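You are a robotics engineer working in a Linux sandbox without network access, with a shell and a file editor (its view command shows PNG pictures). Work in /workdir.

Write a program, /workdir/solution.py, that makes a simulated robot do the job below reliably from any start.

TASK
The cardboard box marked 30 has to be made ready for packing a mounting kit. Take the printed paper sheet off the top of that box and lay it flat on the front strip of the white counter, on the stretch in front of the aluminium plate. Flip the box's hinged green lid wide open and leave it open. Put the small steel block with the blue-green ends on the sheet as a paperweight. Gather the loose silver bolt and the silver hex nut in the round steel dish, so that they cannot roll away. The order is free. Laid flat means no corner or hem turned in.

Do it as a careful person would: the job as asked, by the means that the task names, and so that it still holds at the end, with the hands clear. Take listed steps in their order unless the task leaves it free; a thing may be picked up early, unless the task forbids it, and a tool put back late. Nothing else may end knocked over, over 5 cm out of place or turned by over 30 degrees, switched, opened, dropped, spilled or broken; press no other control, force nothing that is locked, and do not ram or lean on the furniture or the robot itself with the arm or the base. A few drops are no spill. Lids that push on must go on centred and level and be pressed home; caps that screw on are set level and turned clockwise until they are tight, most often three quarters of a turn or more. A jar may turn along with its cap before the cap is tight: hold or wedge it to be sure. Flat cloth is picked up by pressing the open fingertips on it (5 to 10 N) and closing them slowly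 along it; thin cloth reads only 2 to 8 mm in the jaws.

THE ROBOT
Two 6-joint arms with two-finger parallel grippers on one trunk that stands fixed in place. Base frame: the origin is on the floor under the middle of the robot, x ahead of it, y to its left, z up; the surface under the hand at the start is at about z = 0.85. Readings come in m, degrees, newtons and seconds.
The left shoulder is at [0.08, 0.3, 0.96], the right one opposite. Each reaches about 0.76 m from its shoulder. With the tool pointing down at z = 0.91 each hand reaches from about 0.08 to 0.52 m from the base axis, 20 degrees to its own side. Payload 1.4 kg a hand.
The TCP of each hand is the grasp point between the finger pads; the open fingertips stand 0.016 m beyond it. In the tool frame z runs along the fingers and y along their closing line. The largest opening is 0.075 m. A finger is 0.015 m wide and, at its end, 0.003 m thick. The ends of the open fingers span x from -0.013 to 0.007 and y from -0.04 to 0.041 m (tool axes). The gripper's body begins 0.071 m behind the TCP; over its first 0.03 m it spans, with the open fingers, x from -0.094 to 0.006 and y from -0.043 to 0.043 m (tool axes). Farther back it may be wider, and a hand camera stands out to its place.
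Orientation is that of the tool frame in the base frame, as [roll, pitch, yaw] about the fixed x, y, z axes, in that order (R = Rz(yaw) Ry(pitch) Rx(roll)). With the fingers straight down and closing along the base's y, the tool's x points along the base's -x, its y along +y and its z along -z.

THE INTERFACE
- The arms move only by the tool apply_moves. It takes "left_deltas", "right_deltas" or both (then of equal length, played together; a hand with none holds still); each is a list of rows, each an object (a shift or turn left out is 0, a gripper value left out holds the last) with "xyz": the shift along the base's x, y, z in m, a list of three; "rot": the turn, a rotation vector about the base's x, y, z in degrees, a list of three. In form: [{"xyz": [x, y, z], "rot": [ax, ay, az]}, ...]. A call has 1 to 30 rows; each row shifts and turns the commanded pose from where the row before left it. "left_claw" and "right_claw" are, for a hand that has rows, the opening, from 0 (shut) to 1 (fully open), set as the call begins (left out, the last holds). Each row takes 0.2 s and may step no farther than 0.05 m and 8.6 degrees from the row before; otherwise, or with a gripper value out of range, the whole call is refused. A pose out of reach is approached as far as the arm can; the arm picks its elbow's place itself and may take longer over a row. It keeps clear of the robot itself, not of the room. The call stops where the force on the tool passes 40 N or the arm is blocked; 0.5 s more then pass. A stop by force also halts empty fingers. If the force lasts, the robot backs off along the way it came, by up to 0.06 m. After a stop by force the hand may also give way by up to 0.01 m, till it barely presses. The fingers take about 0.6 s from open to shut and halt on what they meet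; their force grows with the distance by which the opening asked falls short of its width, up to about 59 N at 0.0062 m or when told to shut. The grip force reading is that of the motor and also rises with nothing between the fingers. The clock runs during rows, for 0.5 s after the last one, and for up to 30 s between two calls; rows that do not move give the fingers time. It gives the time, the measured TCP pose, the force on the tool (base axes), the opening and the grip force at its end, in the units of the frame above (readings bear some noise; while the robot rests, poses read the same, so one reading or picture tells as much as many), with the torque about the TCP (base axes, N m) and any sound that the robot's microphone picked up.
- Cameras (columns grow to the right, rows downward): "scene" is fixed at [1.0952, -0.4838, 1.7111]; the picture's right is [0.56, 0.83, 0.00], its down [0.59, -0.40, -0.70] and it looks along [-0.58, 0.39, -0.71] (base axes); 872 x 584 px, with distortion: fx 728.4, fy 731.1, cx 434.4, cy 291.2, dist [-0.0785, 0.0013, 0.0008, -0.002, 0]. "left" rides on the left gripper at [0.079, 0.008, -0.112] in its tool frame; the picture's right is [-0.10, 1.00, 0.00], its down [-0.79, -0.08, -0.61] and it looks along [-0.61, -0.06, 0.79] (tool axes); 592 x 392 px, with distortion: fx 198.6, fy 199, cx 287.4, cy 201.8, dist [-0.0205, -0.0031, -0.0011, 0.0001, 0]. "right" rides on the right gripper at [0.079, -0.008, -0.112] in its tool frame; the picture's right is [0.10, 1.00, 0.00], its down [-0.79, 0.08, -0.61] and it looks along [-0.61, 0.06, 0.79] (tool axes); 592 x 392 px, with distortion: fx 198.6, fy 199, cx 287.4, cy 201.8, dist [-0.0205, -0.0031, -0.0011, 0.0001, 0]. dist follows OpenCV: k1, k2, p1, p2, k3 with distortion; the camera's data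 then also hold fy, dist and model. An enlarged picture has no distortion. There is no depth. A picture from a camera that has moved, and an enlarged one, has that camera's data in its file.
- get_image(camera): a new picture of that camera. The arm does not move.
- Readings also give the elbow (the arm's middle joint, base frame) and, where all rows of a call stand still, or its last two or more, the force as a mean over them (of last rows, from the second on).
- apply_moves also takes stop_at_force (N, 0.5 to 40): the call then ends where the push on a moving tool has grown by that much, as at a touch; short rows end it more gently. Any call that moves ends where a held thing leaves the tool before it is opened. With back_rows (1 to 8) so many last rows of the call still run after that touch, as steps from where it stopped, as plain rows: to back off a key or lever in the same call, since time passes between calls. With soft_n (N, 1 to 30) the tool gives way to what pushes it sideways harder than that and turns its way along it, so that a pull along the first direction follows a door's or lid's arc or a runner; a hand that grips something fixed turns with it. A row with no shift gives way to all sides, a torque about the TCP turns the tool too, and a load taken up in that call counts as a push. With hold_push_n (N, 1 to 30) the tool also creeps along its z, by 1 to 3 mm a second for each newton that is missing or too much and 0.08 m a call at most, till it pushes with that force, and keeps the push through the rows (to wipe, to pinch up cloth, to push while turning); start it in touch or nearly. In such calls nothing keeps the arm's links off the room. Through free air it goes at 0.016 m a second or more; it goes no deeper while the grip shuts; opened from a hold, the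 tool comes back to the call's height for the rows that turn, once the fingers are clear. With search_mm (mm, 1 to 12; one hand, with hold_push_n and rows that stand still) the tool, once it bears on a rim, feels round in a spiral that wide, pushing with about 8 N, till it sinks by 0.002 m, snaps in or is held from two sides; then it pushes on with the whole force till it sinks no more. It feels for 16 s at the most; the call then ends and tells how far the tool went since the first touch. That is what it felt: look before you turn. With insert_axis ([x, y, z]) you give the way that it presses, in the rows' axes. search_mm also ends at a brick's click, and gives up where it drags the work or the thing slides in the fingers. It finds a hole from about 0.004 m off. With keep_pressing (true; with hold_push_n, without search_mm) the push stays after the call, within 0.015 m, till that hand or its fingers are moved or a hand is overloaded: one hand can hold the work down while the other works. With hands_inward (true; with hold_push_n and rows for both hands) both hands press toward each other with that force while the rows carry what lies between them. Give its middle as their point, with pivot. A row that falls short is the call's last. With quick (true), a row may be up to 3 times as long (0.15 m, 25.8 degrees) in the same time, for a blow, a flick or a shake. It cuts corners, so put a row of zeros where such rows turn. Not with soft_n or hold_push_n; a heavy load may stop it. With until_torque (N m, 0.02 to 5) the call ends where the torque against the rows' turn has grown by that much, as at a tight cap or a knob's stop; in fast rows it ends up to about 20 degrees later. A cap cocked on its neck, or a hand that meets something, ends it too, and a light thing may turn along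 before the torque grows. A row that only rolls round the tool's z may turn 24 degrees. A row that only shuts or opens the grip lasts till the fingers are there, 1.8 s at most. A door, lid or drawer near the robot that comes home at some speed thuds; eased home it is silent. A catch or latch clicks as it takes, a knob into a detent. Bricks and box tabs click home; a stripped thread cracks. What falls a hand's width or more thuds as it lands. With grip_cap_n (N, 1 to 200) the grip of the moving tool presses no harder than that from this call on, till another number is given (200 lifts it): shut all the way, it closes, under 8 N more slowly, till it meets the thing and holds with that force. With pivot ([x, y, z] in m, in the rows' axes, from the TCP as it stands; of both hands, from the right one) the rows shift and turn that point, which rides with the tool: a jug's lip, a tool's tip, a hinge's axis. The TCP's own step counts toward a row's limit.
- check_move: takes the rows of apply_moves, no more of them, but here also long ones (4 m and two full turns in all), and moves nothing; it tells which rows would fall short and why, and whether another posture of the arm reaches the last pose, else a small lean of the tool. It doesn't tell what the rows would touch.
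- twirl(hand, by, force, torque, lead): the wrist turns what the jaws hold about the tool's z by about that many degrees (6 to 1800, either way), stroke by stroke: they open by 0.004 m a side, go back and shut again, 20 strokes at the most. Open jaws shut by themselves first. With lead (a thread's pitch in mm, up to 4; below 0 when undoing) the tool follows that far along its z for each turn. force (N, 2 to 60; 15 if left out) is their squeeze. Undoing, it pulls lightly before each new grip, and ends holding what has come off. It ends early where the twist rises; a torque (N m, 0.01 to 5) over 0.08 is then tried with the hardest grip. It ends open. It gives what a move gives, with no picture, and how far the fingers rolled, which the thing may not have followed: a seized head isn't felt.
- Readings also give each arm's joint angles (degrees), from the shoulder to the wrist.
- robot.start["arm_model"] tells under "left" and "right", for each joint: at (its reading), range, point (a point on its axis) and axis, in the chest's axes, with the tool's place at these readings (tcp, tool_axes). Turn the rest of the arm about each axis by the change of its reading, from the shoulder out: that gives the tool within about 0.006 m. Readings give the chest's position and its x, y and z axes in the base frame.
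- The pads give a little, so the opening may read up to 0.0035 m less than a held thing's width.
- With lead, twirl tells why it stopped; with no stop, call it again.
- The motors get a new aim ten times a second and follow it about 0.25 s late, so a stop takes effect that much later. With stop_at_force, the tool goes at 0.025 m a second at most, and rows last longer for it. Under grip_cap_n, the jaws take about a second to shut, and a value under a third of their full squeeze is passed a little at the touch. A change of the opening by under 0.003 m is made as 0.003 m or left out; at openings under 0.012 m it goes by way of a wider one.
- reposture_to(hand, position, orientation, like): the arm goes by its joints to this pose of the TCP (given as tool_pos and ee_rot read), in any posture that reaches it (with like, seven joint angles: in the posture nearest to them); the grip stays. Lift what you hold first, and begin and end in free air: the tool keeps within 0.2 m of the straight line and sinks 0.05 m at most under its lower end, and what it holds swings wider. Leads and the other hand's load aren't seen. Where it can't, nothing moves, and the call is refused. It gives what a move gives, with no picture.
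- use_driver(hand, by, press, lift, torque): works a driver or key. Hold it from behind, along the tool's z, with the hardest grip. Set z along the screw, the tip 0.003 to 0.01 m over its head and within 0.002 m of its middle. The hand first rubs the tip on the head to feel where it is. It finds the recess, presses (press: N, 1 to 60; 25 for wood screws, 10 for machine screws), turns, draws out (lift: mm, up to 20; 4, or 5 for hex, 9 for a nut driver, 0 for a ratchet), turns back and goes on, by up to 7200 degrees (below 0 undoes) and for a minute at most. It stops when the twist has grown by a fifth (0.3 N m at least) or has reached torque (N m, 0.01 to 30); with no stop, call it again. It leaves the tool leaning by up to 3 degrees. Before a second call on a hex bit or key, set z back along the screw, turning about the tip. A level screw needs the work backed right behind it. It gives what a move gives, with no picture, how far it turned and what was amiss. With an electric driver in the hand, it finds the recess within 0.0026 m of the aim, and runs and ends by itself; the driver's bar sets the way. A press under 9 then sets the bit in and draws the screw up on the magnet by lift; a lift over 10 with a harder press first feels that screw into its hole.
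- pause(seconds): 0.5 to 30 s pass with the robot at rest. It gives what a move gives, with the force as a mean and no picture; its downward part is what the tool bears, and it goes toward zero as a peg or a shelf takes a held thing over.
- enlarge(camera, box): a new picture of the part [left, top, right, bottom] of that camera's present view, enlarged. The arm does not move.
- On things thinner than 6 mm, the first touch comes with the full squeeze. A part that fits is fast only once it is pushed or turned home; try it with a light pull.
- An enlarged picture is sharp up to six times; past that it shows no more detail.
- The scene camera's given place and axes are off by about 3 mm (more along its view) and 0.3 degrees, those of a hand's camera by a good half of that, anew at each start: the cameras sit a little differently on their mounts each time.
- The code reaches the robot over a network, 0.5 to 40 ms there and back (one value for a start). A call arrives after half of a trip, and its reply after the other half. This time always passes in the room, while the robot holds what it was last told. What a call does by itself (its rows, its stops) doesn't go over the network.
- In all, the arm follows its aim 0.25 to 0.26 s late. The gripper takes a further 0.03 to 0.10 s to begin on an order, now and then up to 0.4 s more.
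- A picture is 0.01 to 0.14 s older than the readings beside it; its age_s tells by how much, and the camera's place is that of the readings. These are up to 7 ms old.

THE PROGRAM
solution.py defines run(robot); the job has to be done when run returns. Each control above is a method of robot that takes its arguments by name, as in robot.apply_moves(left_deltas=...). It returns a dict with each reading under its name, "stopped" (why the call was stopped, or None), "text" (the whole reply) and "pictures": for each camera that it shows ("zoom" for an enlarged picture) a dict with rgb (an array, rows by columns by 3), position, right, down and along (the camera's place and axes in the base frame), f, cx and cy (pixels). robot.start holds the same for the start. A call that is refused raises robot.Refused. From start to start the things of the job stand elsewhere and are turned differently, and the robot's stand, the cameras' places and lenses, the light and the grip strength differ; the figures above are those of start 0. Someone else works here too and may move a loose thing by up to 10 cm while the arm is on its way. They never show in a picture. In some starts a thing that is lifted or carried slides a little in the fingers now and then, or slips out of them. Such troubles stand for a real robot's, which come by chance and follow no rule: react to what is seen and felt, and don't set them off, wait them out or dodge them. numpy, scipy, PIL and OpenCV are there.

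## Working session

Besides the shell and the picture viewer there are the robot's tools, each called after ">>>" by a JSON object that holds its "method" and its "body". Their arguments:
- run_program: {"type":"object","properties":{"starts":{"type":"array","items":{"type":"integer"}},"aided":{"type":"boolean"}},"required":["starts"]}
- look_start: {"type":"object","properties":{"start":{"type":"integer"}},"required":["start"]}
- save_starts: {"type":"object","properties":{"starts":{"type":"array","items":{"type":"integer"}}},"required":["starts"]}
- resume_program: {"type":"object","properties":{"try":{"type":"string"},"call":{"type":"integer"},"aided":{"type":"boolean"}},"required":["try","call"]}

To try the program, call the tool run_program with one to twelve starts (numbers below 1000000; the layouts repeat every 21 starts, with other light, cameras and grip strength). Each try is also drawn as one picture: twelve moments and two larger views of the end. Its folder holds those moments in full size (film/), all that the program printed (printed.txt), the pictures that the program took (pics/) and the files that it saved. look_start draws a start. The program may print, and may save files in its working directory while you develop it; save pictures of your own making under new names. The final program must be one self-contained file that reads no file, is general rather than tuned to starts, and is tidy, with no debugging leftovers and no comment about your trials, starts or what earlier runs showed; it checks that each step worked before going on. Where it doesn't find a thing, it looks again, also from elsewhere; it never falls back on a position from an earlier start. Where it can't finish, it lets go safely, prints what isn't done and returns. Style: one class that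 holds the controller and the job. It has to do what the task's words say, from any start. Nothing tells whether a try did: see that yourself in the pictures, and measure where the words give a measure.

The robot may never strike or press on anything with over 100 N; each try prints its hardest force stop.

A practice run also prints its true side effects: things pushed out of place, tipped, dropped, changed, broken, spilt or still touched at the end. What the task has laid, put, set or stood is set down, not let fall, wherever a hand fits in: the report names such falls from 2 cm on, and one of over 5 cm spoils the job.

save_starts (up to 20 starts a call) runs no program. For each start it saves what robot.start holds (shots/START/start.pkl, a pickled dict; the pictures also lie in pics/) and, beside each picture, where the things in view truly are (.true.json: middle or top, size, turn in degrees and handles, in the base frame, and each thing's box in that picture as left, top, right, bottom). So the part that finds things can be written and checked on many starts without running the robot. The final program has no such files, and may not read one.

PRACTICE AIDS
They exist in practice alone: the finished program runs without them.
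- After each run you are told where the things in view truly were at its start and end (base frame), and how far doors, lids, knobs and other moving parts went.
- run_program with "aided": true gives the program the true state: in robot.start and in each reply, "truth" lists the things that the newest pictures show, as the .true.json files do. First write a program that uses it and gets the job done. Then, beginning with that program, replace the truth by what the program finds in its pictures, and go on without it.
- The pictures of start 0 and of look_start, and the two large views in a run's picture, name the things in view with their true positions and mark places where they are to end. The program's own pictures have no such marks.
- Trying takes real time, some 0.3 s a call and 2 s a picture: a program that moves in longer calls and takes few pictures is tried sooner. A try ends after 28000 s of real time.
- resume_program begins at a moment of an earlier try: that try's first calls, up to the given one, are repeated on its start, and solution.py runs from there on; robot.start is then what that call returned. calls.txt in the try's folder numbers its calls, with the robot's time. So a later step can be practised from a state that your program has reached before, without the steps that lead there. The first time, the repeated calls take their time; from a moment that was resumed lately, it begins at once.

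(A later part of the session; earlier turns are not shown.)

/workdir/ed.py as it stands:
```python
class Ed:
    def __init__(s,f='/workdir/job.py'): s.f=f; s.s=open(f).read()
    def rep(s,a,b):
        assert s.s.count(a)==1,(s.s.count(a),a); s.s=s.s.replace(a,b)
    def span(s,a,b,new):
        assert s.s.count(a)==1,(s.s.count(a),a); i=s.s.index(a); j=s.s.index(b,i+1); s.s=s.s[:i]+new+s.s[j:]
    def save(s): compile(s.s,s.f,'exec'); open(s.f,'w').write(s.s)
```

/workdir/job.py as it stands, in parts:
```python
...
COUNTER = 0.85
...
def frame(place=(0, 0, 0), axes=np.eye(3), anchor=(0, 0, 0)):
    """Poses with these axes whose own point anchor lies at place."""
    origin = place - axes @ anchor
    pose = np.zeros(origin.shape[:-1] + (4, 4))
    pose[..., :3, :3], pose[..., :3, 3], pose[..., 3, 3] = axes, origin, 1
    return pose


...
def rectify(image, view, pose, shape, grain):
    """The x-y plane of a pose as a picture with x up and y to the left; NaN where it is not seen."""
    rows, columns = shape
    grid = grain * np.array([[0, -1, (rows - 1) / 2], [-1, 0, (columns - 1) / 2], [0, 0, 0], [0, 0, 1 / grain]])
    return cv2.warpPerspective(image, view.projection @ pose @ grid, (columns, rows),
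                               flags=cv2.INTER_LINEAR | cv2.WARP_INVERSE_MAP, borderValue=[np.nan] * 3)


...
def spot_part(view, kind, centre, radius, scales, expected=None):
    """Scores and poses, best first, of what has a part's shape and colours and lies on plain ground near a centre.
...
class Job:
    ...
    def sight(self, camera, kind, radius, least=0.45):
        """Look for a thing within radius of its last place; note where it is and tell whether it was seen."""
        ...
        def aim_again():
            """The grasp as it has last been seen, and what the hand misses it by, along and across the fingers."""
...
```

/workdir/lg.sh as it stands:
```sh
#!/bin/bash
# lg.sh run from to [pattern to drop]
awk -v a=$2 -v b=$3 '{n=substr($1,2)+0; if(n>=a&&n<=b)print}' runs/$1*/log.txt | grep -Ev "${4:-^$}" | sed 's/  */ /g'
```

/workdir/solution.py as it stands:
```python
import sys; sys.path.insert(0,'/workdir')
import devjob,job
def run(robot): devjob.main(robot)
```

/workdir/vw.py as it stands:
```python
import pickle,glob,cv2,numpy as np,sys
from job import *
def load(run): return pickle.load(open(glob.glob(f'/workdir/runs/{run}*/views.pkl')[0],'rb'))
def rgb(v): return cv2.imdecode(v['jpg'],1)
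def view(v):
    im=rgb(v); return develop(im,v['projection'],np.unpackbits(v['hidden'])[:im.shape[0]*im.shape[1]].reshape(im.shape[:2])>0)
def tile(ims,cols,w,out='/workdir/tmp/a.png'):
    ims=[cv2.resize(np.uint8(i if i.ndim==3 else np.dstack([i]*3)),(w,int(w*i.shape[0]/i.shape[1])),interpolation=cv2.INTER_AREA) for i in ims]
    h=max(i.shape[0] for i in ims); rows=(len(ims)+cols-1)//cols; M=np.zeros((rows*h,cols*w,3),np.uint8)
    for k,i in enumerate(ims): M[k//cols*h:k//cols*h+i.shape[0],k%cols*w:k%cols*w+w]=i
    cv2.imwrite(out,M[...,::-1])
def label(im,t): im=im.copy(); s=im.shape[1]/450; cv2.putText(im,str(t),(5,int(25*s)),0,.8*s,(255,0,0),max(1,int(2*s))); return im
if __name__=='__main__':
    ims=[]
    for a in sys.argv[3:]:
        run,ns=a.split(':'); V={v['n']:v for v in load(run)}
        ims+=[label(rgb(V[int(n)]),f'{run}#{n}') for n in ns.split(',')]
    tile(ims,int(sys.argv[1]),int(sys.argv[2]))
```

```bash
cd /workdir && ./lg.sh 082_start219 236 270 'touch|relax|grip |withdraw' | cut -c1-200; ./lg.sh 082_start214 41 52 'touch|relax|grip ' | cut -c1-200; python3 - <<'E'
from vw import *
V={v['n']:v for v in load('082_start219')}; print([ (n,v['camera'],v.get('kind')) for n,v in V.items() if n>230])
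W={v['n']:v for v in load('082_start214')}; print([n for n in W if n<60])
E
```

```text
#236 glimpse scene block 0.03 0.46 [475 -141 850] 128 | true ('[479 -139 860]', -50.0)
#237 glimpse scene block 0.19 0.49 [473 -140 850] 128; 0.26 [679 -214 850] 136; 0.24 [448 -106 850] 132 | true ('[479 -139 860]', -50.0)
#238 glimpse scene block 0.19 0.27 [677 -227 850] 156; 0.21 [686 -290 850] 36; 0.20 [574 -231 850] 12 | true ('[479 -139 860]', -50.0)
#239 glimpse scene block 0.19 | true ('[479 -139 860]', -50.0)
#240 glimpse scene block 0.015 0.41 [475 -140 850] 132 | true ('[479 -139 860]', -50.0)
#241 travel r aim [500 -205 980] at 492.4 -207.3 979.8 rot [ 0.7 0.8 -0.2] op 0.0 F [-5 -1 -2]
#242 glimpse right block 0.13 0.46 [479 -133 850] 132; 0.43 [475 -103 850] 36; 0.37 [509 -163 850] 136 | true ('[479 -139 860]', -50.0)
#243 glimpse right block 0.015 0.58 [483 -137 850] 132 | true ('[479 -139 860]', -50.0)
#244 glimpse right block 0.015 0.49 [466 -95 850] 76 | true ('[479 -139 860]', -50.0)
#245 glimpse right block 0.015 0.41 [511 -164 850] 132 | true ('[479 -139 860]', -50.0)
#248 travel r aim [270 -360 1030] at 269.1 -359.2 1031.0 rot [ 0.4 -0.1 0. ] op 0.0 F [4 1 4]
#248 STEP weight_sheet True t=318 real=743
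#249 glimpse scene dish 0.11 0.76 [461 -478 892] 0 | true ('[463 -477 871]', -113.0)
#249 STEP bolt True t=318 real=745
#250 glimpse scene dish 0.11 0.76 [461 -478 892] 0 | true ('[463 -477 871]', -113.0)
#250 STEP nut True t=318 real=746
#251 glimpse scene sheet 0.11 0.67 [469 -143 851] -0; 0.28 [524 -182 918] 1 | true ('[473 -142 850]', None)
#251 STEP lay_sheet True t=318 real=750
#251 STEP open_lid True t=318 real=750
#252 glimpse scene sheet 0.11 0.67 [469 -143 851] -0; 0.28 [524 -182 918] 1 | true ('[473 -142 850]', None)
#253 glimpse scene block 0.03 0.46 [474 -141 850] 128 | true ('[479 -139 860]', -50.0)
#254 glimpse scene block 0.19 0.49 [473 -140 850] 128; 0.26 [682 -214 850] 132; 0.23 [448 -104 850] 132 | true ('[479 -139 860]', -50.0)
#255 glimpse scene block 0.19 0.28 [677 -227 850] 156; 0.22 [683 -288 850] 36; 0.21 [574 -231 850] 12 | true ('[479 -139 860]', -50.0)
#256 glimpse scene block 0.19 | true ('[479 -139 860]', -50.0)
#257 glimpse scene block 0.015 0.42 [475 -140 850] 132 | true ('[479 -139 860]', -50.0)
#258 travel r aim [500 -205 980] at 492.7 -206.8 979.2 rot [ 0.1 0.4 -0.2] op 0.0 F [-8 -3 -4]
#259 glimpse right block 0.13 0.47 [479 -133 850] 132; 0.43 [475 -101 850] 40; 0.35 [509 -163 850] 128 | true ('[479 -139 860]', -50.0)
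#260 glimpse right block 0.015 0.60 [483 -136 850] 132 | true ('[479 -139 860]', -50.0)
#261 glimpse right block 0.015 0.48 [466 -93 850] 80 | true ('[479 -139 860]', -50.0)
#262 glimpse right block 0.015 0.41 [511 -163 850] 132 | true ('[479 -139 860]', -50.0)
#265 travel r aim [270 -360 1030] at 267.3 -359.9 1028.7 rot [-0.1 -0.1 0.2] op 0.0 F [ 2 -1 3]
#265 STEP weight_sheet True t=336 real=789
#265 The job is done.
#41 glimpse right bolt 0.055 0.74 [568 -73 850] -160 | true ('[582 -58 859]', 21.0)
#42 straddle r aim [561 -76 874] at 559.5 -73.8 877.0 rot [0.2 0.3 0.4] op 40.0 F [7 3 1]
#51 glimpse right bolt 0.03 0.53 [585 -59 850] -140; 0.52 [543 -94 850] -150 | true ('[582 -58 859]', 21.0)
#52 take r aim [561 -76 849] at 562.1 -74.0 866.0 rot [ 0.2 -0.7 0. ] op 19.8 F [1 1 7]
[(235, 'scene', 'sheet'), (236, 'scene', 'block'), (237, 'scene', 'block'), (238, 'scene', 'block'), (239, 'scene', 'block'), (240, 'scene', 'block'), (242, 'right', 'block'), (243, 'right', 'block'), (244, 'right', 'block'), (245, 'right', 'block'), (249, 'scene', 'dish'), (250, 'scene', 'dish'), (251, 'scene', 'sheet'), (252, 'scene', 'sheet'), (253, 'scene', 'block'), (254, 'scene', 'block'), (255, 'scene', 'block'), (256, 'scene', 'block'), (257, 'scene', 'block'), (259, 'right', 'block'), (260, 'right', 'block'), (261, 'right', 'block'), (262, 'right', 'block')]
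[7, 8, 9, 10, 11, 12, 13, 14, 15, 16, 19, 21, 31, 35, 36, 39, 41, 51, 57, 59]
```

```bash
cd /workdir && python3 vw.py 3 560 082_start219:236,240,243 082_start214:21,31,51
```

```text
(no output)
```

View /workdir/tmp/a.png

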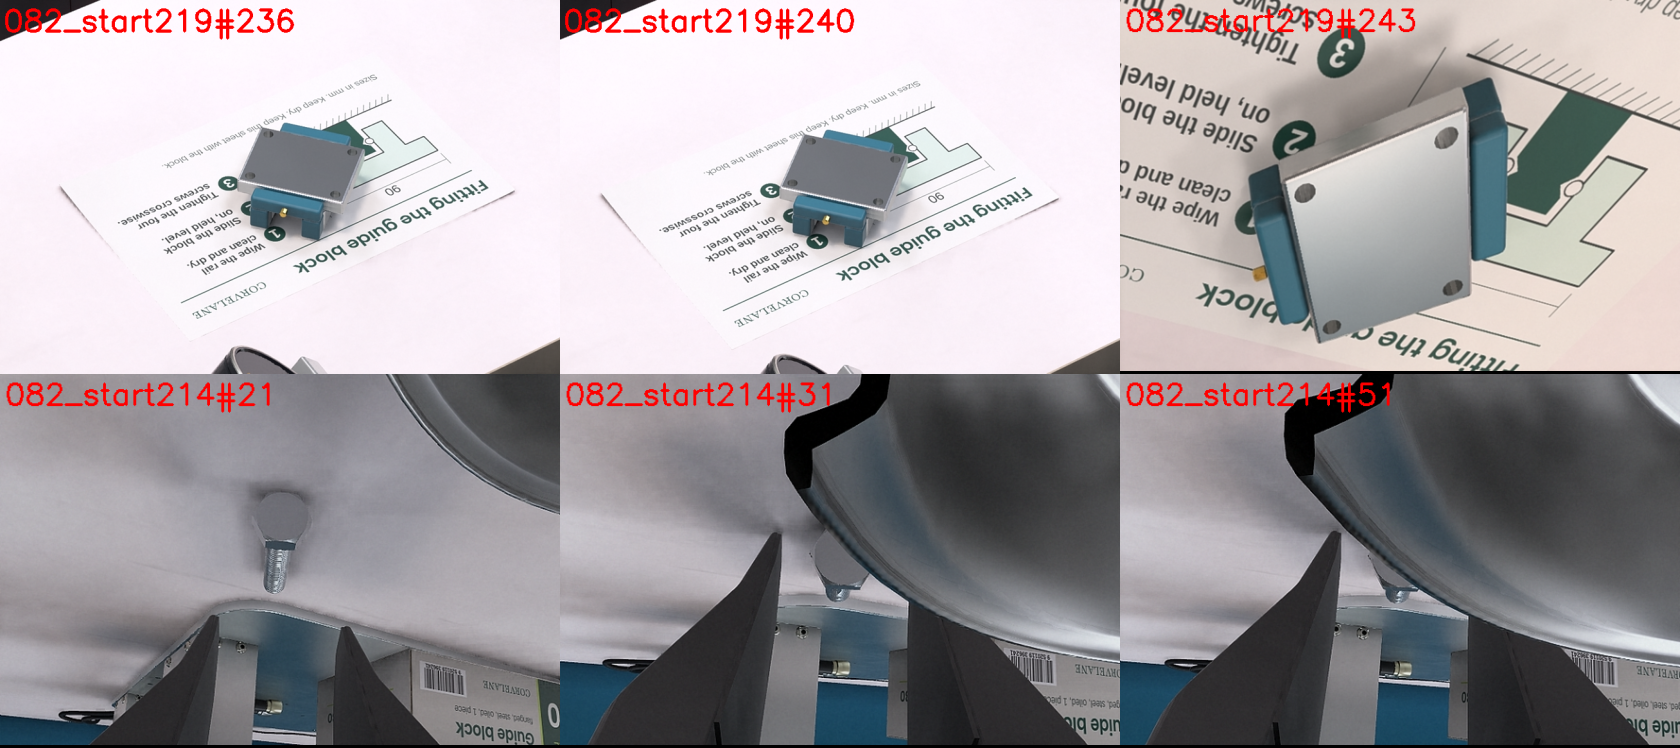

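```bash
cd /workdir && python3 - <<'E'
import glob,re,numpy as np
true=[];false=[]
for f in sorted(glob.glob('runs/*/log.txt')):
    if int(f.split('/')[1][:3])<78: continue
    sheet=None
    for l in open(f):
        m=re.search(r"glimpse scene sheet .*true \('\[(.*?)\]",l)
        if m: sheet=np.array(m.group(1).split(),float)
        m=re.search(r"glimpse scene block ([\d.]+) (.*?) \| true \('\[(.*?)\]",l)
        if m and sheet is not None and sheet[2]<860:
            t=np.array(m.group(3).split(),float)
            for s,p in re.findall(r"([\d.]+) \[(.*?)\]",m.group(2)):
                p=np.array(p.split(),float)
                if np.all(np.abs(p-sheet)[:2]<[60,90]):
                    (true if np.linalg.norm((p-t)[:2])<16 else false).append((f.split('/')[1][-3:],float(s)))
print(sorted(set(true),key=lambda x:x[1])); print(sorted(set(false),key=lambda x:-x[1]))
E
cat > t_print.py <<'E'
# score of "block" on the bare sheet's print, scene camera
from vw import *
import os
for r in sorted(glob.glob('runs/07[8]_*')+glob.glob('runs/082_*')+glob.glob('runs/059_*')+glob.glob('runs/049_*')):
    V=pickle.load(open(r+'/views.pkl','rb')); out=[]
    for v in V:
        t=v['truth']
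        if v['camera']=='scene' and v.get('kind')=='sheet' and t['sheet'] and t['sheet']['centre'][2]<.86 and t['block'] and np.linalg.norm(np.subtract(t['sheet']['centre'],t['block']['centre']))>.12:
            c=np.array([*t['sheet']['centre'][:2],COUNTER]); f=spot_part(view(v),'block',c,0.05,[1]); out=[round(float(s),2) for s,p in f[:2]]; break
    print(r[-3:],out,end='; ')
E
python3 t_print.py
```

```text
[('219', 0.41), ('219', 0.42), ('156', 0.45), ('219', 0.46), ('219', 0.49), ('156', 0.49), ('156', 0.5), ('213', 0.56), ('153', 0.56), ('153', 0.57), ('159', 0.57), ('147', 0.62), ('147', 0.63), ('218', 0.63), ('154', 0.64), ('150', 0.65), ('218', 0.65), ('154', 0.67), ('155', 0.69), ('158', 0.7), ('158', 0.71), ('222', 0.71), ('214', 0.71), ('217', 0.72), ('222', 0.73), ('217', 0.73), ('155', 0.74)]
[('154', 0.49), ('158', 0.4), ('217', 0.4), ('147', 0.38), ('147', 0.36), ('155', 0.34), ('153', 0.33), ('156', 0.33), ('153', 0.31), ('217', 0.31), ('156', 0.29), ('213', 0.28), ('222', 0.27), ('155', 0.26), ('159', 0.25), ('150', 0.24), ('217', 0.24), ('219', 0.24), ('156', 0.24), ('219', 0.23), ('153', 0.21), ('217', 0.21)]
112 [0.34]; 126 [0.31, 0.3]; 129 [0.31]; 130 [0.33]; 131 [0.37]; 132 [0.31]; 134 [0.27]; 136 [0.39, 0.2]; 137 [0.39]; 138 [0.3, 0.2]; 136 [0.39]; 140 [0.28]; 141 [0.33]; 151 [0.38]; 152 [0.38]; 157 [0.28]; 172 [0.32]; 178 [0.38]; 147 [0.42, 0.22]; 150 [0.25]; 153 [0.34, 0.32]; 154 [0.34, 0.2]; 155 [0.34]; 156 [0.34, 0.2]; 158 [0.37]; 159 [0.31, 0.3]; 213 [0.3, 0.29]; 214 [0.37, 0.21]; 217 [0.4, 0.2]; 218 [0.37, 0.21]; 219 [0.3]; 222 [0.38, 0.2]; 
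```

```bash
cd /workdir && cat > t_teal.py <<'E'
from vw import *
import job
# colours: B-G of pixels that count as blue-green, on the block (bare counter) and on the bare print
for r in sorted(glob.glob('runs/07[8]_*')+glob.glob('runs/082_*')+glob.glob('runs/059_*')+glob.glob('runs/049_*')+glob.glob('runs/046_*')):
    V=pickle.load(open(r+'/views.pkl','rb')); res={}
    for v in V:
        t=v['truth']
        if not t['block'] or not t['sheet']: continue
        far=np.linalg.norm(np.subtract(t['sheet']['centre'],t['block']['centre']))>.12
        key=None
        if v.get('kind')=='sheet' and v['camera']=='scene' and t['sheet']['centre'][2]<.86 and far: key,c,n='print',t['sheet']['centre'],100
        if v.get('kind')=='block' and far and v['search']<=.045: key,c,n=('scene' if v['camera']=='scene' else 'hand'),t['block']['centre'],90
        if key and key not in res:
            w=view(v); T=np.nan_to_num(rectify(w.tint,w,frame(np.array(c)),(n,n),.001)); m=T[...,1:].min(2)-T[...,0]>.25
            if m.sum()>20: res[key]=np.round(np.percentile((T[...,2]-T[...,1])[m],[10,50,90]),2)
    print(r[-3:],*[f'{k}{res[k]}' for k in sorted(res)])
E
python3 t_teal.py
```

```text
103 hand[0.1  0.12 0.14] print[-0.1  -0.09 -0.08] scene[0.1  0.14 0.15]
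113 hand[0.1  0.12 0.14] print[-0.11 -0.1  -0.09] scene[0.1  0.12 0.13]
115 hand[0.06 0.07 0.13] scene[0.08 0.09 0.1 ]
116 hand[0.09 0.12 0.14] print[-0.09 -0.08 -0.08] scene[0.1  0.11 0.12]
117 hand[0.09 0.12 0.15] print[-0.09 -0.08 -0.07] scene[0.09 0.13 0.14]
119 hand[0.09 0.1  0.16] print[-0.1  -0.1  -0.09] scene[0.1  0.11 0.13]
120 hand[0.08 0.1  0.12] print[-0.1  -0.1  -0.09] scene[0.11 0.12 0.13]
121 hand[0.12 0.14 0.16] print[-0.1  -0.1  -0.09] scene[0.08 0.1  0.11]
112 hand[0.11 0.13 0.15] print[-0.11 -0.11 -0.1 ] scene[0.11 0.13 0.13]
126 hand[0.1  0.13 0.14] print[-0.09 -0.08 -0.07] scene[0.1  0.13 0.15]
129 hand[0.1  0.12 0.16] print[-0.1  -0.09 -0.08] scene[0.09 0.11 0.14]
130 hand[0.09 0.12 0.15] print[-0.12 -0.11 -0.11] scene[0.09 0.11 0.12]
131 hand[0.09 0.12 0.15] print[-0.11 -0.1  -0.09] scene[0.1  0.12 0.13]
132 hand[0.07 0.09 0.1 ] print[-0.1  -0.09 -0.08] scene[0.09 0.12 0.14]
134 hand[0.1  0.13 0.16] print[-0.11 -0.1  -0.09] scene[0.08 0.1  0.12]
136 hand[0.07 0.09 0.12] print[-0.11 -0.1  -0.09] scene[0.1  0.12 0.13]
137 hand[0.09 0.1  0.11] print[-0.08 -0.08 -0.07] scene[0.1  0.12 0.13]
138 hand[0.08 0.11 0.14] print[-0.11 -0.11 -0.1 ] scene[0.08 0.12 0.12]
136 hand[0.07 0.09 0.13] print[-0.11 -0.1  -0.09] scene[0.1  0.12 0.13]
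140 hand[0.12 0.15 0.18] print[-0.11 -0.1  -0.09] scene[0.08 0.12 0.13]
141 hand[0.08 0.1  0.12] print[-0.1  -0.1  -0.08] scene[0.09 0.11 0.13]
151 hand[0.08 0.11 0.14] print[-0.11 -0.1  -0.09] scene[0.1  0.12 0.13]
152 hand[0.09 0.11 0.14] print[-0.11 -0.1  -0.1 ] scene[0.09 0.1  0.11]
157 hand[0.08 0.09 0.15] scene[0.08 0.09 0.1 ]
172 hand[0.09 0.11 0.13] print[-0.13 -0.12 -0.11] scene[0.09 0.11 0.12]
178 hand[0.07 0.08 0.12] print[-0.11 -0.1  -0.1 ] scene[0.1  0.12 0.12]
147 hand[0.09 0.12 0.14] print[-0.08 -0.08 -0.06] scene[0.14 0.15 0.17]
150 hand[0.09 0.11 0.16] scene[0.08 0.11 0.12]
153 hand[0.08 0.1  0.12] print[-0.09 -0.09 -0.08] scene[0.09 0.13 0.13]
154 hand[0.09 0.12 0.15] print[-0.11 -0.1  -0.09] scene[0.09 0.12 0.13]
155 hand[0.1  0.13 0.15] print[-0.1 -0.1 -0.1] scene[0.1  0.11 0.12]
156 hand[0.09 0.12 0.15] print[-0.1  -0.1  -0.09] scene[0.1  0.12 0.14]
158 hand[0.1  0.12 0.14] print[-0.11 -0.11 -0.1 ] scene[0.09 0.12 0.13]
159 hand[0.08 0.11 0.14] print[-0.11 -0.1  -0.1 ] scene[0.08 0.12 0.13]
213 hand[0.09 0.12 0.16] print[-0.1  -0.09 -0.08] scene[0.1  0.12 0.14]
214 hand[0.1  0.13 0.14] print[-0.09 -0.08 -0.07] scene[0.11 0.14 0.15]
217 hand[0.09 0.11 0.14] print[-0.1  -0.08 -0.08] scene[0.09 0.12 0.12]
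218 hand[0.1  0.13 0.15] print[-0.1  -0.09 -0.09] scene[0.1  0.12 0.12]
219 hand[0.11 0.12 0.15] print[-0.1  -0.1  -0.09] scene[0.1  0.12 0.14]
222 hand[0.09 0.11 0.16] print[-0.12 -0.11 -0.09] scene[0.1  0.11 0.13]
```

```bash
cd /workdir && cp job.py tmp/job_c11a.py && PYTHONPATH=. python3 - <<'E'
from ed import Ed
e=Ed()
e.rep('''    tint = np.nan_to_num(rectify(view.tint, view, level, (span, span), grain))
    seen = np.dstack([cv2.resize(np.float32(solid), (span, span), interpolation=cv2.INTER_AREA),
                      np.clip((tint[..., 1:].min(2) - tint[..., 0] - part.hue) / 0.2, 0, 1)])
''','''    red, green, blue = np.moveaxis(np.nan_to_num(rectify(view.tint, view, level, (span, span), grain)), 2, 0)
    tinted = np.clip((np.minimum(green, blue) - red - part.hue) / 0.2, 0, 1)
    if kind == "block":
        # The print on the sheet and on the box is greener than the block's ends.
        tinted[green > blue + 0.03] = 0
    seen = np.dstack([cv2.resize(np.float32(solid), (span, span), interpolation=cv2.INTER_AREA), tinted])
''')
e.rep('''            self.sight(hand, kind, 0.03, 0.53)
            goal, miss = aim_again()
''','''            # From so low down the part's place can be seen, but hardly how it is turned.
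            axes = self.things[kind][:3, :3]
            self.sight(hand, kind, 0.03, 0.53)
            self.things[kind] = frame(self.things[kind][:3, 3], axes)
            goal, miss = aim_again()
''')
e.save()
E
cat > t_teal2.py <<'E'
from vw import *
import job,importlib.util,sys
sp=importlib.util.spec_from_file_location('old','tmp/job_c11a.py'); old=importlib.util.module_from_spec(sp); sp.loader.exec_module(old)
import collections
S=collections.defaultdict(list)
for r in sorted(sum([glob.glob(f'runs/{p}_*') for p in sys.argv[1:]],[])):
    try: V=pickle.load(open(r+'/views.pkl','rb'))
    except Exception: continue
    for v in V:
        t=v['truth']
        if v.get('kind')!='block' or not t['block'] or not t['sheet'] or v['search']>.14: continue
        on=np.linalg.norm(np.subtract(t['sheet']['centre'],t['block']['centre']))<.09
        w=view(v); hand=v['camera']!='scene'; c=np.array([*v['centre'][:2],COUNTER]); row=[]
        for m in (old,job):
            f=m.spot_part(w,'block',c,max(v['search'],0.05 if on else 0),[0.86,0.93,1,1.08,1.16] if hand else [1])
            d=[np.linalg.norm(p[:2,3]-t['block']['centre'][:2]) for s,p in f]
            near=[(s,x,p) for (s,p),x in zip(f,d) if x<(.027 if hand else .016)]
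            row+=[near[0][0] if near else 0, max([s for (s,p),x in zip(f,d) if not near or p is not near[0][2]],default=0), 1000*near[0][1] if near else 0]
        S[('hand' if hand else 'scene','on' if on else 'off')].append((r[-3:]+'#'+str(v['n']),*row))
for k,L in S.items():
    A=np.array([x[1:] for x in L]); ok=(A[:,0]>0)|(A[:,3]>0)
    q=lambda a:np.round(np.percentile(a,[0,10,50,90,100]),2)
    print(k,len(L),'\n true old',q(A[ok,0]),'new',q(A[ok,3]),'\n false old',q(A[:,1]),'new',q(A[:,4]),'\n err old',q(A[ok,2]),'new',q(A[ok,5]))
    print(' worse:',[(x[0],round(x[1],2),round(x[4],2)) for x in L if x[4]<x[1]-.03])
E
timeout 560 python3 t_teal2.py 082 078 059 076 077 049
```

```text
('scene', 'off') 108 
 true old [0.64 0.71 0.85 0.88 0.89] new [0.64 0.71 0.85 0.88 0.89] 
 false old [0. 0. 0. 0. 0.] new [0. 0. 0. 0. 0.] 
 err old [ 1.76  2.17  4.25  8.71 12.12] new [ 1.76  2.17  4.25  8.71 12.12]
 worse: []
('hand', 'off') 110 
 true old [0.66 0.74 0.83 0.89 0.91] new [0.66 0.74 0.83 0.89 0.91] 
 false old [0.   0.   0.   0.   0.64] new [0.   0.   0.   0.   0.64] 
 err old [ 0.63  1.19  3.84  8.39 25.89] new [ 0.63  1.19  3.84  8.39 25.89]
 worse: []
('scene', 'on') 79 
 true old [0.46 0.49 0.65 0.73 0.76] new [0.56 0.63 0.7  0.74 0.77] 
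 false old [0.   0.21 0.28 0.38 0.49] new [0.   0.   0.27 0.34 0.44] 
 err old [ 1.31  1.54  4.62  9.16 12.98] new [ 0.13  1.28  4.74  9.42 10.88]
 worse: []
('hand', 'on') 22 
 true old [0.   0.27 0.58 0.68 0.68] new [0.   0.27 0.61 0.73 0.78] 
 false old [0.   0.   0.36 0.48 0.49] new [0.   0.   0.33 0.45 0.48] 
 err old [ 0.    4.24  5.41  7.78 11.7 ] new [ 0.    4.36  5.75 10.19 11.31]
 worse: [('219#245', np.float32(0.27), 0), ('219#262', np.float32(0.28), 0)]
```

```bash
cd /workdir && awk 'length>120' job.py | wc -l && cp job.py solution.py && cp job.py tmp/job_c11.py
```

```text
0
```

>>> {"method": "run_program", "body": {"starts": [182,183,184,186,187,189,192,194,235,241,243,239]}}

```text
start 182: the program ran to its end; ended at 302 s after 238 calls; force stops 0; side effects: none; picture: runs/083_start182/film.png
truly, at the start (base frame, m): printed paper sheet middle [0.645, 0.045, 0.918], its own corners [[0.591, 0.128, 0.918], [0.592, -0.037, 0.92], [0.699, -0.037, 0.918], [0.698, 0.128, 0.919]], 100% lying open; counter front strip top [0.405, 0.07, 0.85], turned -90.0 degrees; white cardboard box lid middle [0.641, 0.045, 0.916], turned to -0.0 degrees (shut 0.0, open 165.0); small sample block middle [0.49, 0.172, 0.859], turned 48.0 degrees; bolt middle [0.481, -0.162, 0.859], turned 76.0 degrees; parts dish top [0.467, -0.303, 0.864], turned -165.0 degrees; nut middle [0.449, -0.091, 0.854], turned -60.0 degrees; steel parts dish middle [0.467, -0.303, 0.871], turned -165.0 degrees; dark laptop ctrl key middle [0.668, 0.31, 0.868], slid to -0.0 (shut 0.0, open 0.002); dark laptop alt key middle [0.668, 0.327, 0.868], slid to -0.0 (shut 0.0, open 0.002); dark laptop left key middle [0.669, 0.292, 0.868], slid to -0.0 (shut 0.0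, open 0.002); dark laptop up key middle [0.67, 0.274, 0.868], slid to -0.0 (shut 0.0, open 0.002); dark laptop down key middle [0.67, 0.256, 0.868], slid to -0.0 (shut 0.0, open 0.002); dark laptop right key middle [0.671, 0.238, 0.868], slid to -0.0 (shut 0.0, open 0.002); dark laptop space key middle [0.665, 0.388, 0.868], slid to -0.0 (shut 0.0, open 0.002); dark laptop slash key middle [0.687, 0.306, 0.868], slid to -0.0 (shut 0.0, open 0.002)
truly, at the end (base frame, m): printed paper sheet middle [0.424, 0.014, 0.85], its own corners [[0.37, 0.096, 0.85], [0.372, -0.069, 0.852], [0.479, -0.068, 0.85], [0.477, 0.097, 0.851]], 100% lying open; counter front strip top [0.405, 0.07, 0.85], turned -90.0 degrees; white cardboard box lid middle [0.769, 0.045, 0.935], turned to 165.0 degrees (shut 0.0, open 165.0); small sample block middle [0.437, 0.014, 0.86], turned 2.0 degrees; bolt middle [0.459, -0.296, 0.873], turned 54.0 degrees; parts dish top [0.467, -0.303, 0.864], turned -165.0 degrees; nut middle [0.484, -0.316, 0.868], turned -93.0 degrees; steel parts dish middle [0.467, -0.303, 0.871], turned -165.0 degrees; grey laptop network plug middle [0.595, -0.527, 0.862], turned 1.0 degrees; demo flyer middle [0.385, -0.73, 0.85], its own corners [[0.3, -0.827, 0.85], [0.448, -0.842, 0.85], [0.47, -0.633, 0.85], [0.322, -0.618, 0.85]], 100% lying open; dark laptop space key middle [0.665, 0.388, 0.868], slid to -0.0 (shut 0.0, open 0.002); dark laptop alt key middle [0.668, 0.327, 0.868], slid to -0.0 (shut 0.0, open 0.002); grey laptop ctrl key middle [0.622, -0.562, 0.873], slid to -0.0 (shut 0.0, open 0.002); suction tool middle [0.67, -0.192, 1.026], turned 87.0 degrees; dark laptop ctrl key middle [0.668, 0.31, 0.868], slid to -0.0 (shut 0.0, open 0.002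); dark laptop alt key middle [0.663, 0.448, 0.868], slid to -0.0 (shut 0.0, open 0.002)
truly, parts that move: white cardboard box lid turns from 0 (shut) to 165 (open) degrees: -0 at the start, -0 to 165 on the way, 165 at the end; dark laptop ctrl key slides from 0 (shut) to 2 (open) mm: -0 at the start, -0 to -0 on the way, -0 at the end; dark laptop alt key slides from 0 (shut) to 2 (open) mm: -0 at the start, -0 to -0 on the way, -0 at the end; dark laptop left key slides from 0 (shut) to 2 (open) mm: -0 at the start, -0 to -0 on the way, -0 at the end; dark laptop up key slides from 0 (shut) to 2 (open) mm: -0 at the start, -0 to -0 on the way, -0 at the end; dark laptop down key slides from 0 (shut) to 2 (open) mm: -0 at the start, -0 to -0 on the way, -0 at the end; dark laptop right key slides from 0 (shut) to 2 (open) mm: -0 at the start, -0 to -0 on the way, -0 at the end; dark laptop space key slides from 0 (shut) to 2 (open) mm: -0 at the start, -0 to -0 on the way, -0 at the end
The job is done.

start 183: the program ran to its end; ended at 315 s after 249 calls; force stops 0; side effects: none; picture: runs/083_start183/film.png
truly, at the start (base frame, m): printed paper sheet middle [0.645, 0.045, 0.918], its own corners [[0.591, 0.128, 0.918], [0.592, -0.037, 0.92], [0.699, -0.037, 0.918], [0.698, 0.128, 0.919]], 100% lying open; counter front strip top [0.405, 0.07, 0.85], turned -90.0 degrees; white cardboard box lid middle [0.641, 0.045, 0.916], turned to -0.0 degrees (shut 0.0, open 165.0); small sample block middle [0.502, 0.347, 0.859], turned 76.0 degrees; bolt middle [0.421, -0.118, 0.859], turned -152.0 degrees; parts dish top [0.383, -0.31, 0.864], turned -10.0 degrees; nut middle [0.493, 0.009, 0.854], turned 148.0 degrees; steel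 parts dish middle [0.383, -0.31, 0.871], turned -10.0 degrees; grey laptop network plug middle [0.595, -0.527, 0.862], turned 1.0 degrees; suction tool middle [0.67, -0.192, 1.026], turned 87.0 degrees; dark laptop ctrl key middle [0.668, 0.31, 0.868], slid to -0.0 (shut 0.0, open 0.002); dark laptop left key middle [0.669, 0.292, 0.868], slid to -0.0 (shut 0.0, open 0.002); dark laptop alt key middle [0.668, 0.327, 0.868], slid to -0.0 (shut 0.0, open 0.002); dark laptop up key middle [0.67, 0.274, 0.868], slid to -0.0 (shut 0.0, open 0.002); dark laptop down key middle [0.67, 0.256, 0.868], slid to -0.0 (shut 0.0, open 0.002); dark laptop right key middle [0.671, 0.238, 0.868], slid to -0.0 (shut 0.0, open 0.002)
truly, at the end (base frame, m): printed paper sheet middle [0.421, 0.008, 0.85], its own corners [[0.361, 0.087, 0.85], [0.374, -0.078, 0.852], [0.48, -0.07, 0.85], [0.468, 0.094, 0.851]], 100% lying open; counter front strip top [0.405, 0.07, 0.85], turned -90.0 degrees; white cardboard box lid middle [0.771, 0.047, 0.935], turned to 165.0 degrees (shut 0.0, open 165.0); small sample block middle [0.407, -0.002, 0.86], turned 32.0 degrees; bolt middle [0.385, -0.289, 0.873], turned 179.0 degrees; parts dish top [0.383, -0.31, 0.864], turned -10.0 degrees; nut middle [0.381, -0.33, 0.868], turned 107.0 degrees; steel parts dish middle [0.383, -0.31, 0.871], turned -10.0 degrees; grey laptop network plug middle [0.595, -0.527, 0.862], turned 1.0 degrees; demo flyer middle [0.385, -0.73, 0.85], its own corners [[0.3, -0.827, 0.85], [0.448, -0.842, 0.85], [0.47, -0.633, 0.85], [0.322, -0.618, 0.85]], 100% lying open; dark laptop space key middle [0.665, 0.388, 0.868], slid to -0.0 (shut 0.0, open 0.002); suction tool middle [0.67, -0.192, 1.026], turned 87.0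 degrees; grey laptop ctrl key middle [0.622, -0.562, 0.873], slid to -0.0 (shut 0.0, open 0.002); dark laptop alt key middle [0.668, 0.327, 0.868], slid to -0.0 (shut 0.0, open 0.002); dark laptop alt key middle [0.663, 0.448, 0.868], slid to -0.0 (shut 0.0, open 0.002); dark laptop ctrl key middle [0.668, 0.31, 0.868], slid to -0.0 (shut 0.0, open 0.002)
truly, parts that move: white cardboard box lid turns from 0 (shut) to 165 (open) degrees: -0 at the start, -0 to 165 on the way, 165 at the end; dark laptop ctrl key slides from 0 (shut) to 2 (open) mm: -0 at the start, -0 to -0 on the way, -0 at the end; dark laptop left key slides from 0 (shut) to 2 (open) mm: -0 at the start, -0 to -0 on the way, -0 at the end; dark laptop alt key slides from 0 (shut) to 2 (open) mm: -0 at the start, -0 to -0 on the way, -0 at the end; dark laptop up key slides from 0 (shut) to 2 (open) mm: -0 at the start, -0 to -0 on the way, -0 at the end; dark laptop down key slides from 0 (shut) to 2 (open) mm: -0 at the start, -0 to -0 on the way, -0 at the end; dark laptop right key slides from 0 (shut) to 2 (open) mm: -0 at the start, -0 to -0 on the way, -0 at the end; grey laptop ctrl key slides from 0 (shut) to 2 (open) mm: -0 at the start, -0 to -0 on the way, -0 at the end
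The job is done.

start 184: the program ran to its end; ended at 338 s after 256 calls; force stops 1, the hardest at 40 N; side effects: none; picture: runs/083_start184/film.png
truly, at the start (base frame, m): printed paper sheet middle [0.695, 0.095, 0.918], its own corners [[0.641, 0.178, 0.918], [0.642, 0.013, 0.92], [0.749, 0.013, 0.918], [0.748, 0.178, 0.919]], 100% lying open; counter front strip top [0.455, 0.12, 0.85], turned -90.0 degrees; white cardboard box lid middle [0.691, 0.095, 0.916], turned to -0.0 degrees (shut 0.0, open 165.0); small sample block middle [0.404, 0.205, 0.859], turned 131.0 degrees; bolt middle [0.572, -0.017, 0.859], turned -56.0 degrees; parts dish top [0.458, -0.279, 0.864], turned 105.0 degrees; nut middle [0.462, 0.057, 0.854], turned 0.0 degrees; steel parts dish middle [0.458, -0.279, 0.871], turned 105.0 degrees; dark laptop down key middle [0.72, 0.306, 0.868], slid to -0.0 (shut 0.0, open 0.002); dark laptop up key middle [0.72, 0.324, 0.868], slid to -0.0 (shut 0.0, open 0.002); dark laptop right key middle [0.721, 0.288, 0.868], slid to -0.0 (shut 0.0, open 0.002); dark laptop left key middle [0.719, 0.342, 0.868], slid to -0.0 (shut 0.0, open 0.002); dark laptop ctrl key middle [0.718, 0.36, 0.868], slid to -0.0 (shut 0.0, open 0.002); dark laptop alt key middle [0.718, 0.377, 0.868], slid to -0.0 (shut 0.0, open 0.002); dark laptop shift key middle [0.738, 0.322, 0.868], slid to -0.0 (shut 0.0, open 0.002); dark laptop end key middle [0.74, 0.289, 0.868], slid to -0.0 (shut 0.0, open 0.002)
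truly, at the end (base frame, m): printed paper sheet middle [0.475, 0.065, 0.85], its own corners [[0.422, 0.147, 0.85], [0.422, -0.018, 0.852], [0.529, -0.017, 0.85], [0.529, 0.148, 0.851]], 100% lying open; counter front strip top [0.455, 0.12, 0.85], turned -90.0 degrees; white cardboard box lid middle [0.822, 0.094, 0.935], turned to 165.0 degrees (shut 0.0, open 165.0); small sample block middle [0.482, 0.053, 0.86], turned 118.0 degrees; bolt middle [0.477, -0.274, 0.873], turned -70.0 degrees; parts dish top [0.458, -0.279, 0.864], turned 106.0 degrees; nut middle [0.441, -0.282, 0.868], turned -55.0 degrees; steel parts dish middle [0.458, -0.279, 0.871], turned 106.0 degrees; demo flyer middle [0.435, -0.68, 0.85], its own corners [[0.35, -0.777, 0.85], [0.498, -0.792, 0.85], [0.52, -0.583, 0.85], [0.372, -0.568, 0.85]], 100% lying open; grey laptop network plug middle [0.645, -0.477, 0.862], turned 1.0 degrees
truly, parts that move: white cardboard box lid turns from 0 (shut) to 165 (open) degrees: -0 at the start, -0 to 165 on the way, 165 at the end; dark laptop down key slides from 0 (shut) to 2 (open) mm: -0 at the start, -0 to -0 on the way, -0 at the end; dark laptop up key slides from 0 (shut) to 2 (open) mm: -0 at the start, -0 to -0 on the way, -0 at the end; dark laptop right key slides from 0 (shut) to 2 (open) mm: -0 at the start, -0 to -0 on the way, -0 at the end; dark laptop left key slides from 0 (shut) to 2 (open) mm: -0 at the start, -0 to -0 on the way, -0 at the end; dark laptop ctrl key slides from 0 (shut) to 2 (open) mm: -0 at the start, -0 to -0 on the way, -0 at the end; dark laptop alt key slides from 0 (shut) to 2 (open) mm: -0 at the start, -0 to -0 on the way, -0 at the end; dark laptop shift key slides from 0 (shut) to 2 (open)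 mm: -0 at the start, -0 to -0 on the way, -0 at the end
Starting a step afresh: the right hand was stopped (stopped in row 2 (right hand): the force on the tool passed its limit at 40 N (the readings are from after the stop); the commanded pose is now the measured one).
Starting a step afresh: the nut has been moved.
The job is done.

start 186: the program ran to its end; ended at 333 s after 267 calls; force stops 0; side effects: none; picture: runs/083_start186/film.png
truly, at the start (base frame, m): printed paper sheet middle [0.695, 0.095, 0.918], its own corners [[0.641, 0.178, 0.918], [0.642, 0.013, 0.92], [0.749, 0.013, 0.918], [0.748, 0.178, 0.919]], 100% lying open; counter front strip top [0.455, 0.12, 0.85], turned -90.0 degrees; white cardboard box lid middle [0.691, 0.095, 0.916], turned to -0.0 degrees (shut 0.0, open 165.0); small sample block middle [0.404, 0.212, 0.859], turned -23.0 degrees; bolt middle [0.576, -0.224, 0.859], turned -163.0 degrees; parts dish top [0.425, -0.202, 0.864], turned 119.0 degrees; nut middle [0.511, -0.035, 0.854], turned -155.0 degrees; steel parts dish middle [0.425, -0.202, 0.871], turned 119.0 degrees; dark laptop down key middle [0.72, 0.306, 0.868], slid to -0.0 (shut 0.0, open 0.002); dark laptop up key middle [0.72, 0.324, 0.868], slid to -0.0 (shut 0.0, open 0.002); dark laptop right key middle [0.721, 0.288, 0.868], slid to -0.0 (shut 0.0, open 0.002); dark laptop left key middle [0.719, 0.342, 0.868], slid to -0.0 (shut 0.0, open 0.002); dark laptop ctrl key middle [0.718, 0.36, 0.868], slid to -0.0 (shut 0.0, open 0.002); dark laptop alt key middle [0.718, 0.377, 0.868], slid to -0.0 (shut 0.0, open 0.002); dark laptop shift key middle [0.738, 0.322, 0.868], slid to -0.0 (shut 0.0, open 0.002); dark laptop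 end key middle [0.74, 0.289, 0.868], slid to -0.0 (shut 0.0, open 0.002)
truly, at the end (base frame, m): printed paper sheet middle [0.471, 0.066, 0.85], its own corners [[0.418, 0.149, 0.85], [0.418, -0.016, 0.852], [0.525, -0.017, 0.85], [0.525, 0.148, 0.851]], 100% lying open; counter front strip top [0.455, 0.12, 0.85], turned -90.0 degrees; white cardboard box lid middle [0.817, 0.097, 0.935], turned to 165.0 degrees (shut 0.0, open 165.0); small sample block middle [0.464, 0.071, 0.86], turned -38.0 degrees; bolt middle [0.406, -0.207, 0.871], turned -96.0 degrees; parts dish top [0.425, -0.202, 0.864], turned 119.0 degrees; nut middle [0.443, -0.202, 0.868], turned -166.0 degrees; steel parts dish middle [0.425, -0.202, 0.871], turned 119.0 degrees; demo flyer middle [0.435, -0.68, 0.85], its own corners [[0.35, -0.777, 0.85], [0.498, -0.792, 0.85], [0.52, -0.583, 0.85], [0.372, -0.568, 0.85]], 100% lying open; grey laptop network plug middle [0.645, -0.477, 0.862], turned 1.0 degrees
truly, parts that move: white cardboard box lid turns from 0 (shut) to 165 (open) degrees: -0 at the start, -0 to 165 on the way, 165 at the end; dark laptop down key slides from 0 (shut) to 2 (open) mm: -0 at the start, -0 to -0 on the way, -0 at the end; dark laptop up key slides from 0 (shut) to 2 (open) mm: -0 at the start, -0 to -0 on the way, -0 at the end; dark laptop right key slides from 0 (shut) to 2 (open) mm: -0 at the start, -0 to -0 on the way, -0 at the end; dark laptop left key slides from 0 (shut) to 2 (open) mm: -0 at the start, -0 to -0 on the way, -0 at the end; dark laptop ctrl key slides from 0 (shut) to 2 (open) mm: -0 at the start, -0 to -0 on the way, -0 at the end; dark laptop alt key slides from 0 (shut) to 2 (open) mm: -0 at the start, -0 to -0 on the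 way, -0 at the end; dark laptop shift key slides from 0 (shut) to 2 (open) mm: -0 at the start, -0 to -0 on the way, -0 at the end
Starting a step afresh: the right hand was stopped (stopped in row 9 (right hand): the held thing left the tool; the commanded pose is now the measured one).
The job is done.

start 187: the program ran to its end; ended at 303 s after 244 calls; force stops 0; side effects: none; picture: runs/083_start187/film.png
truly, at the start (base frame, m): printed paper sheet middle [0.645, 0.045, 0.918], its own corners [[0.591, 0.128, 0.918], [0.592, -0.037, 0.92], [0.699, -0.037, 0.918], [0.698, 0.128, 0.919]], 100% lying open; counter front strip top [0.405, 0.07, 0.85], turned -90.0 degrees; white cardboard box lid middle [0.641, 0.045, 0.916], turned to -0.0 degrees (shut 0.0, open 165.0); small sample block middle [0.419, 0.254, 0.859], turned 62.0 degrees; bolt middle [0.492, -0.275, 0.859], turned -32.0 degrees; parts dish top [0.453, -0.151, 0.864], turned 96.0 degrees; nut middle [0.448, -0.031, 0.854], turned 44.0 degrees; steel parts dish middle [0.453, -0.151, 0.871], turned 96.0 degrees; grey laptop network plug middle [0.595, -0.527, 0.862], turned 1.0 degrees; suction tool middle [0.67, -0.192, 1.026], turned 87.0 degrees; grey laptop ctrl key middle [0.622, -0.562, 0.873], slid to -0.0 (shut 0.0, open 0.002); grey laptop fn key middle [0.622, -0.582, 0.873], slid to -0.0 (shut 0.0, open 0.002); dark laptop ctrl key middle [0.668, 0.31, 0.868], slid to -0.0 (shut 0.0, open 0.002); dark laptop alt key middle [0.668, 0.327, 0.868], slid to -0.0 (shut 0.0, open 0.002); dark laptop left key middle [0.669, 0.292, 0.868], slid to -0.0 (shut 0.0, open 0.002); grey laptop shift key middle [0.64, -0.571, 0.873], slid to -0.0 (shut 0.0, open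 0.002)
truly, at the end (base frame, m): printed paper sheet middle [0.427, 0.023, 0.85], its own corners [[0.37, 0.103, 0.85], [0.378, -0.062, 0.852], [0.484, -0.057, 0.85], [0.477, 0.107, 0.851]], 100% lying open; counter front strip top [0.405, 0.07, 0.85], turned -90.0 degrees; white cardboard box lid middle [0.775, 0.046, 0.935], turned to 165.0 degrees (shut 0.0, open 165.0); small sample block middle [0.424, 0.016, 0.86], turned 33.0 degrees; bolt middle [0.449, -0.162, 0.873], turned -15.0 degrees; parts dish top [0.453, -0.151, 0.864], turned 96.0 degrees; nut middle [0.451, -0.133, 0.868], turned 74.0 degrees; steel parts dish middle [0.453, -0.151, 0.871], turned 96.0 degrees; grey laptop network plug middle [0.595, -0.527, 0.862], turned 1.0 degrees; demo flyer middle [0.385, -0.73, 0.85], its own corners [[0.3, -0.827, 0.85], [0.448, -0.842, 0.85], [0.47, -0.633, 0.85], [0.322, -0.618, 0.85]], 100% lying open; dark laptop space key middle [0.665, 0.388, 0.868], slid to -0.0 (shut 0.0, open 0.002); dark laptop alt key middle [0.668, 0.327, 0.868], slid to -0.0 (shut 0.0, open 0.002); grey laptop ctrl key middle [0.622, -0.562, 0.873], slid to -0.0 (shut 0.0, open 0.002); dark laptop ctrl key middle [0.668, 0.31, 0.868], slid to -0.0 (shut 0.0, open 0.002); suction tool middle [0.67, -0.192, 1.026], turned 87.0 degrees; dark laptop alt key middle [0.663, 0.448, 0.868], slid to -0.0 (shut 0.0, open 0.002)
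truly, parts that move: white cardboard box lid turns from 0 (shut) to 165 (open) degrees: -0 at the start, -0 to 165 on the way, 165 at the end; grey laptop ctrl key slides from 0 (shut) to 2 (open) mm: -0 at the start, -0 to -0 on the way, -0 at the end; grey laptop fn key slides from 0 (shut) to 2 (open) mm: -0 at the start, -0 to -0 on the way, -0 at the end; dark laptop ctrl key slides from 0 (shut) to 2 (open) mm: -0 at the start, -0 to -0 on the way, -0 at the end; dark laptop alt key slides from 0 (shut) to 2 (open) mm: -0 at the start, -0 to -0 on the way, -0 at the end; dark laptop left key slides from 0 (shut) to 2 (open) mm: -0 at the start, -0 to -0 on the way, -0 at the end; grey laptop shift key slides from 0 (shut) to 2 (open) mm: -0 at the start, -0 to -0 on the way, -0 at the end; grey laptop caps key slides from 0 (shut) to 2 (open) mm: -0 at the start, -0 to -0 on the way, -0 at the end
The job is done.

start 189: the program ran to its end; ended at 327 s after 263 calls; force stops 0; side effects: none; picture: runs/083_start189/film.png
truly, at the start (base frame, m): printed paper sheet middle [0.645, 0.045, 0.918], its own corners [[0.591, 0.128, 0.918], [0.592, -0.037, 0.92], [0.699, -0.037, 0.918], [0.698, 0.128, 0.919]], 100% lying open; counter front strip top [0.405, 0.07, 0.85], turned -90.0 degrees; white cardboard box lid middle [0.641, 0.045, 0.916], turned to -0.0 degrees (shut 0.0, open 165.0); small sample block middle [0.428, 0.288, 0.859], turned -81.0 degrees; bolt middle [0.521, -0.231, 0.859], turned 53.0 degrees; parts dish top [0.351, -0.146, 0.864], turned -12.0 degrees; nut middle [0.509, 0.024, 0.854], turned 159.0 degrees; steel parts dish middle [0.351, -0.146, 0.871], turned -12.0 degrees; dark laptop ctrl key middle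 [0.668, 0.31, 0.868], slid to -0.0 (shut 0.0, open 0.002); dark laptop left key middle [0.669, 0.292, 0.868], slid to -0.0 (shut 0.0, open 0.002); dark laptop alt key middle [0.668, 0.327, 0.868], slid to -0.0 (shut 0.0, open 0.002); dark laptop up key middle [0.67, 0.274, 0.868], slid to -0.0 (shut 0.0, open 0.002); dark laptop down key middle [0.67, 0.256, 0.868], slid to -0.0 (shut 0.0, open 0.002); dark laptop right key middle [0.671, 0.238, 0.868], slid to -0.0 (shut 0.0, open 0.002); dark laptop space key middle [0.665, 0.388, 0.868], slid to -0.0 (shut 0.0, open 0.002); dark laptop slash key middle [0.687, 0.306, 0.868], slid to -0.0 (shut 0.0, open 0.002)
truly, at the end (base frame, m): printed paper sheet middle [0.425, 0.024, 0.85], its own corners [[0.38, 0.112, 0.85], [0.364, -0.053, 0.852], [0.47, -0.063, 0.85], [0.486, 0.101, 0.851]], 100% lying open; counter front strip top [0.405, 0.07, 0.85], turned -90.0 degrees; white cardboard box lid middle [0.762, 0.046, 0.935], turned to 165.0 degrees (shut 0.0, open 165.0); small sample block middle [0.426, 0.022, 0.86], turned -91.0 degrees; bolt middle [0.376, -0.147, 0.873], turned 72.0 degrees; parts dish top [0.351, -0.146, 0.864], turned -12.0 degrees; nut middle [0.331, -0.145, 0.868], turned 124.0 degrees; steel parts dish middle [0.351, -0.146, 0.871], turned -12.0 degrees; grey laptop network plug middle [0.595, -0.527, 0.862], turned 1.0 degrees; demo flyer middle [0.385, -0.73, 0.85], its own corners [[0.3, -0.827, 0.85], [0.448, -0.842, 0.85], [0.47, -0.633, 0.85], [0.322, -0.618, 0.85]], 100% lying open; dark laptop space key middle [0.665, 0.388, 0.868], slid to -0.0 (shut 0.0, open 0.002); dark laptop alt key middle [0.668, 0.327, 0.868], slid to -0.0 (shut 0.0, open 0.002); dark laptop ctrl key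 middle [0.668, 0.31, 0.868], slid to -0.0 (shut 0.0, open 0.002); suction tool middle [0.67, -0.192, 1.026], turned 87.0 degrees; grey laptop ctrl key middle [0.622, -0.562, 0.873], slid to -0.0 (shut 0.0, open 0.002); dark laptop alt key middle [0.663, 0.448, 0.868], slid to -0.0 (shut 0.0, open 0.002)
truly, parts that move: white cardboard box lid turns from 0 (shut) to 165 (open) degrees: -0 at the start, -0 to 165 on the way, 165 at the end; dark laptop ctrl key slides from 0 (shut) to 2 (open) mm: -0 at the start, -0 to -0 on the way, -0 at the end; dark laptop left key slides from 0 (shut) to 2 (open) mm: -0 at the start, -0 to -0 on the way, -0 at the end; dark laptop alt key slides from 0 (shut) to 2 (open) mm: -0 at the start, -0 to -0 on the way, -0 at the end; dark laptop up key slides from 0 (shut) to 2 (open) mm: -0 at the start, -0 to -0 on the way, -0 at the end; dark laptop down key slides from 0 (shut) to 2 (open) mm: -0 at the start, -0 to -0 on the way, -0 at the end; dark laptop right key slides from 0 (shut) to 2 (open) mm: -0 at the start, -0 to -0 on the way, -0 at the end; dark laptop space key slides from 0 (shut) to 2 (open) mm: -0 at the start, -0 to -0 on the way, -0 at the end
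The job is done.

start 192: the program ran to its end; ended at 376 s after 288 calls; force stops 0; side effects: none; picture: runs/083_start192/film.png
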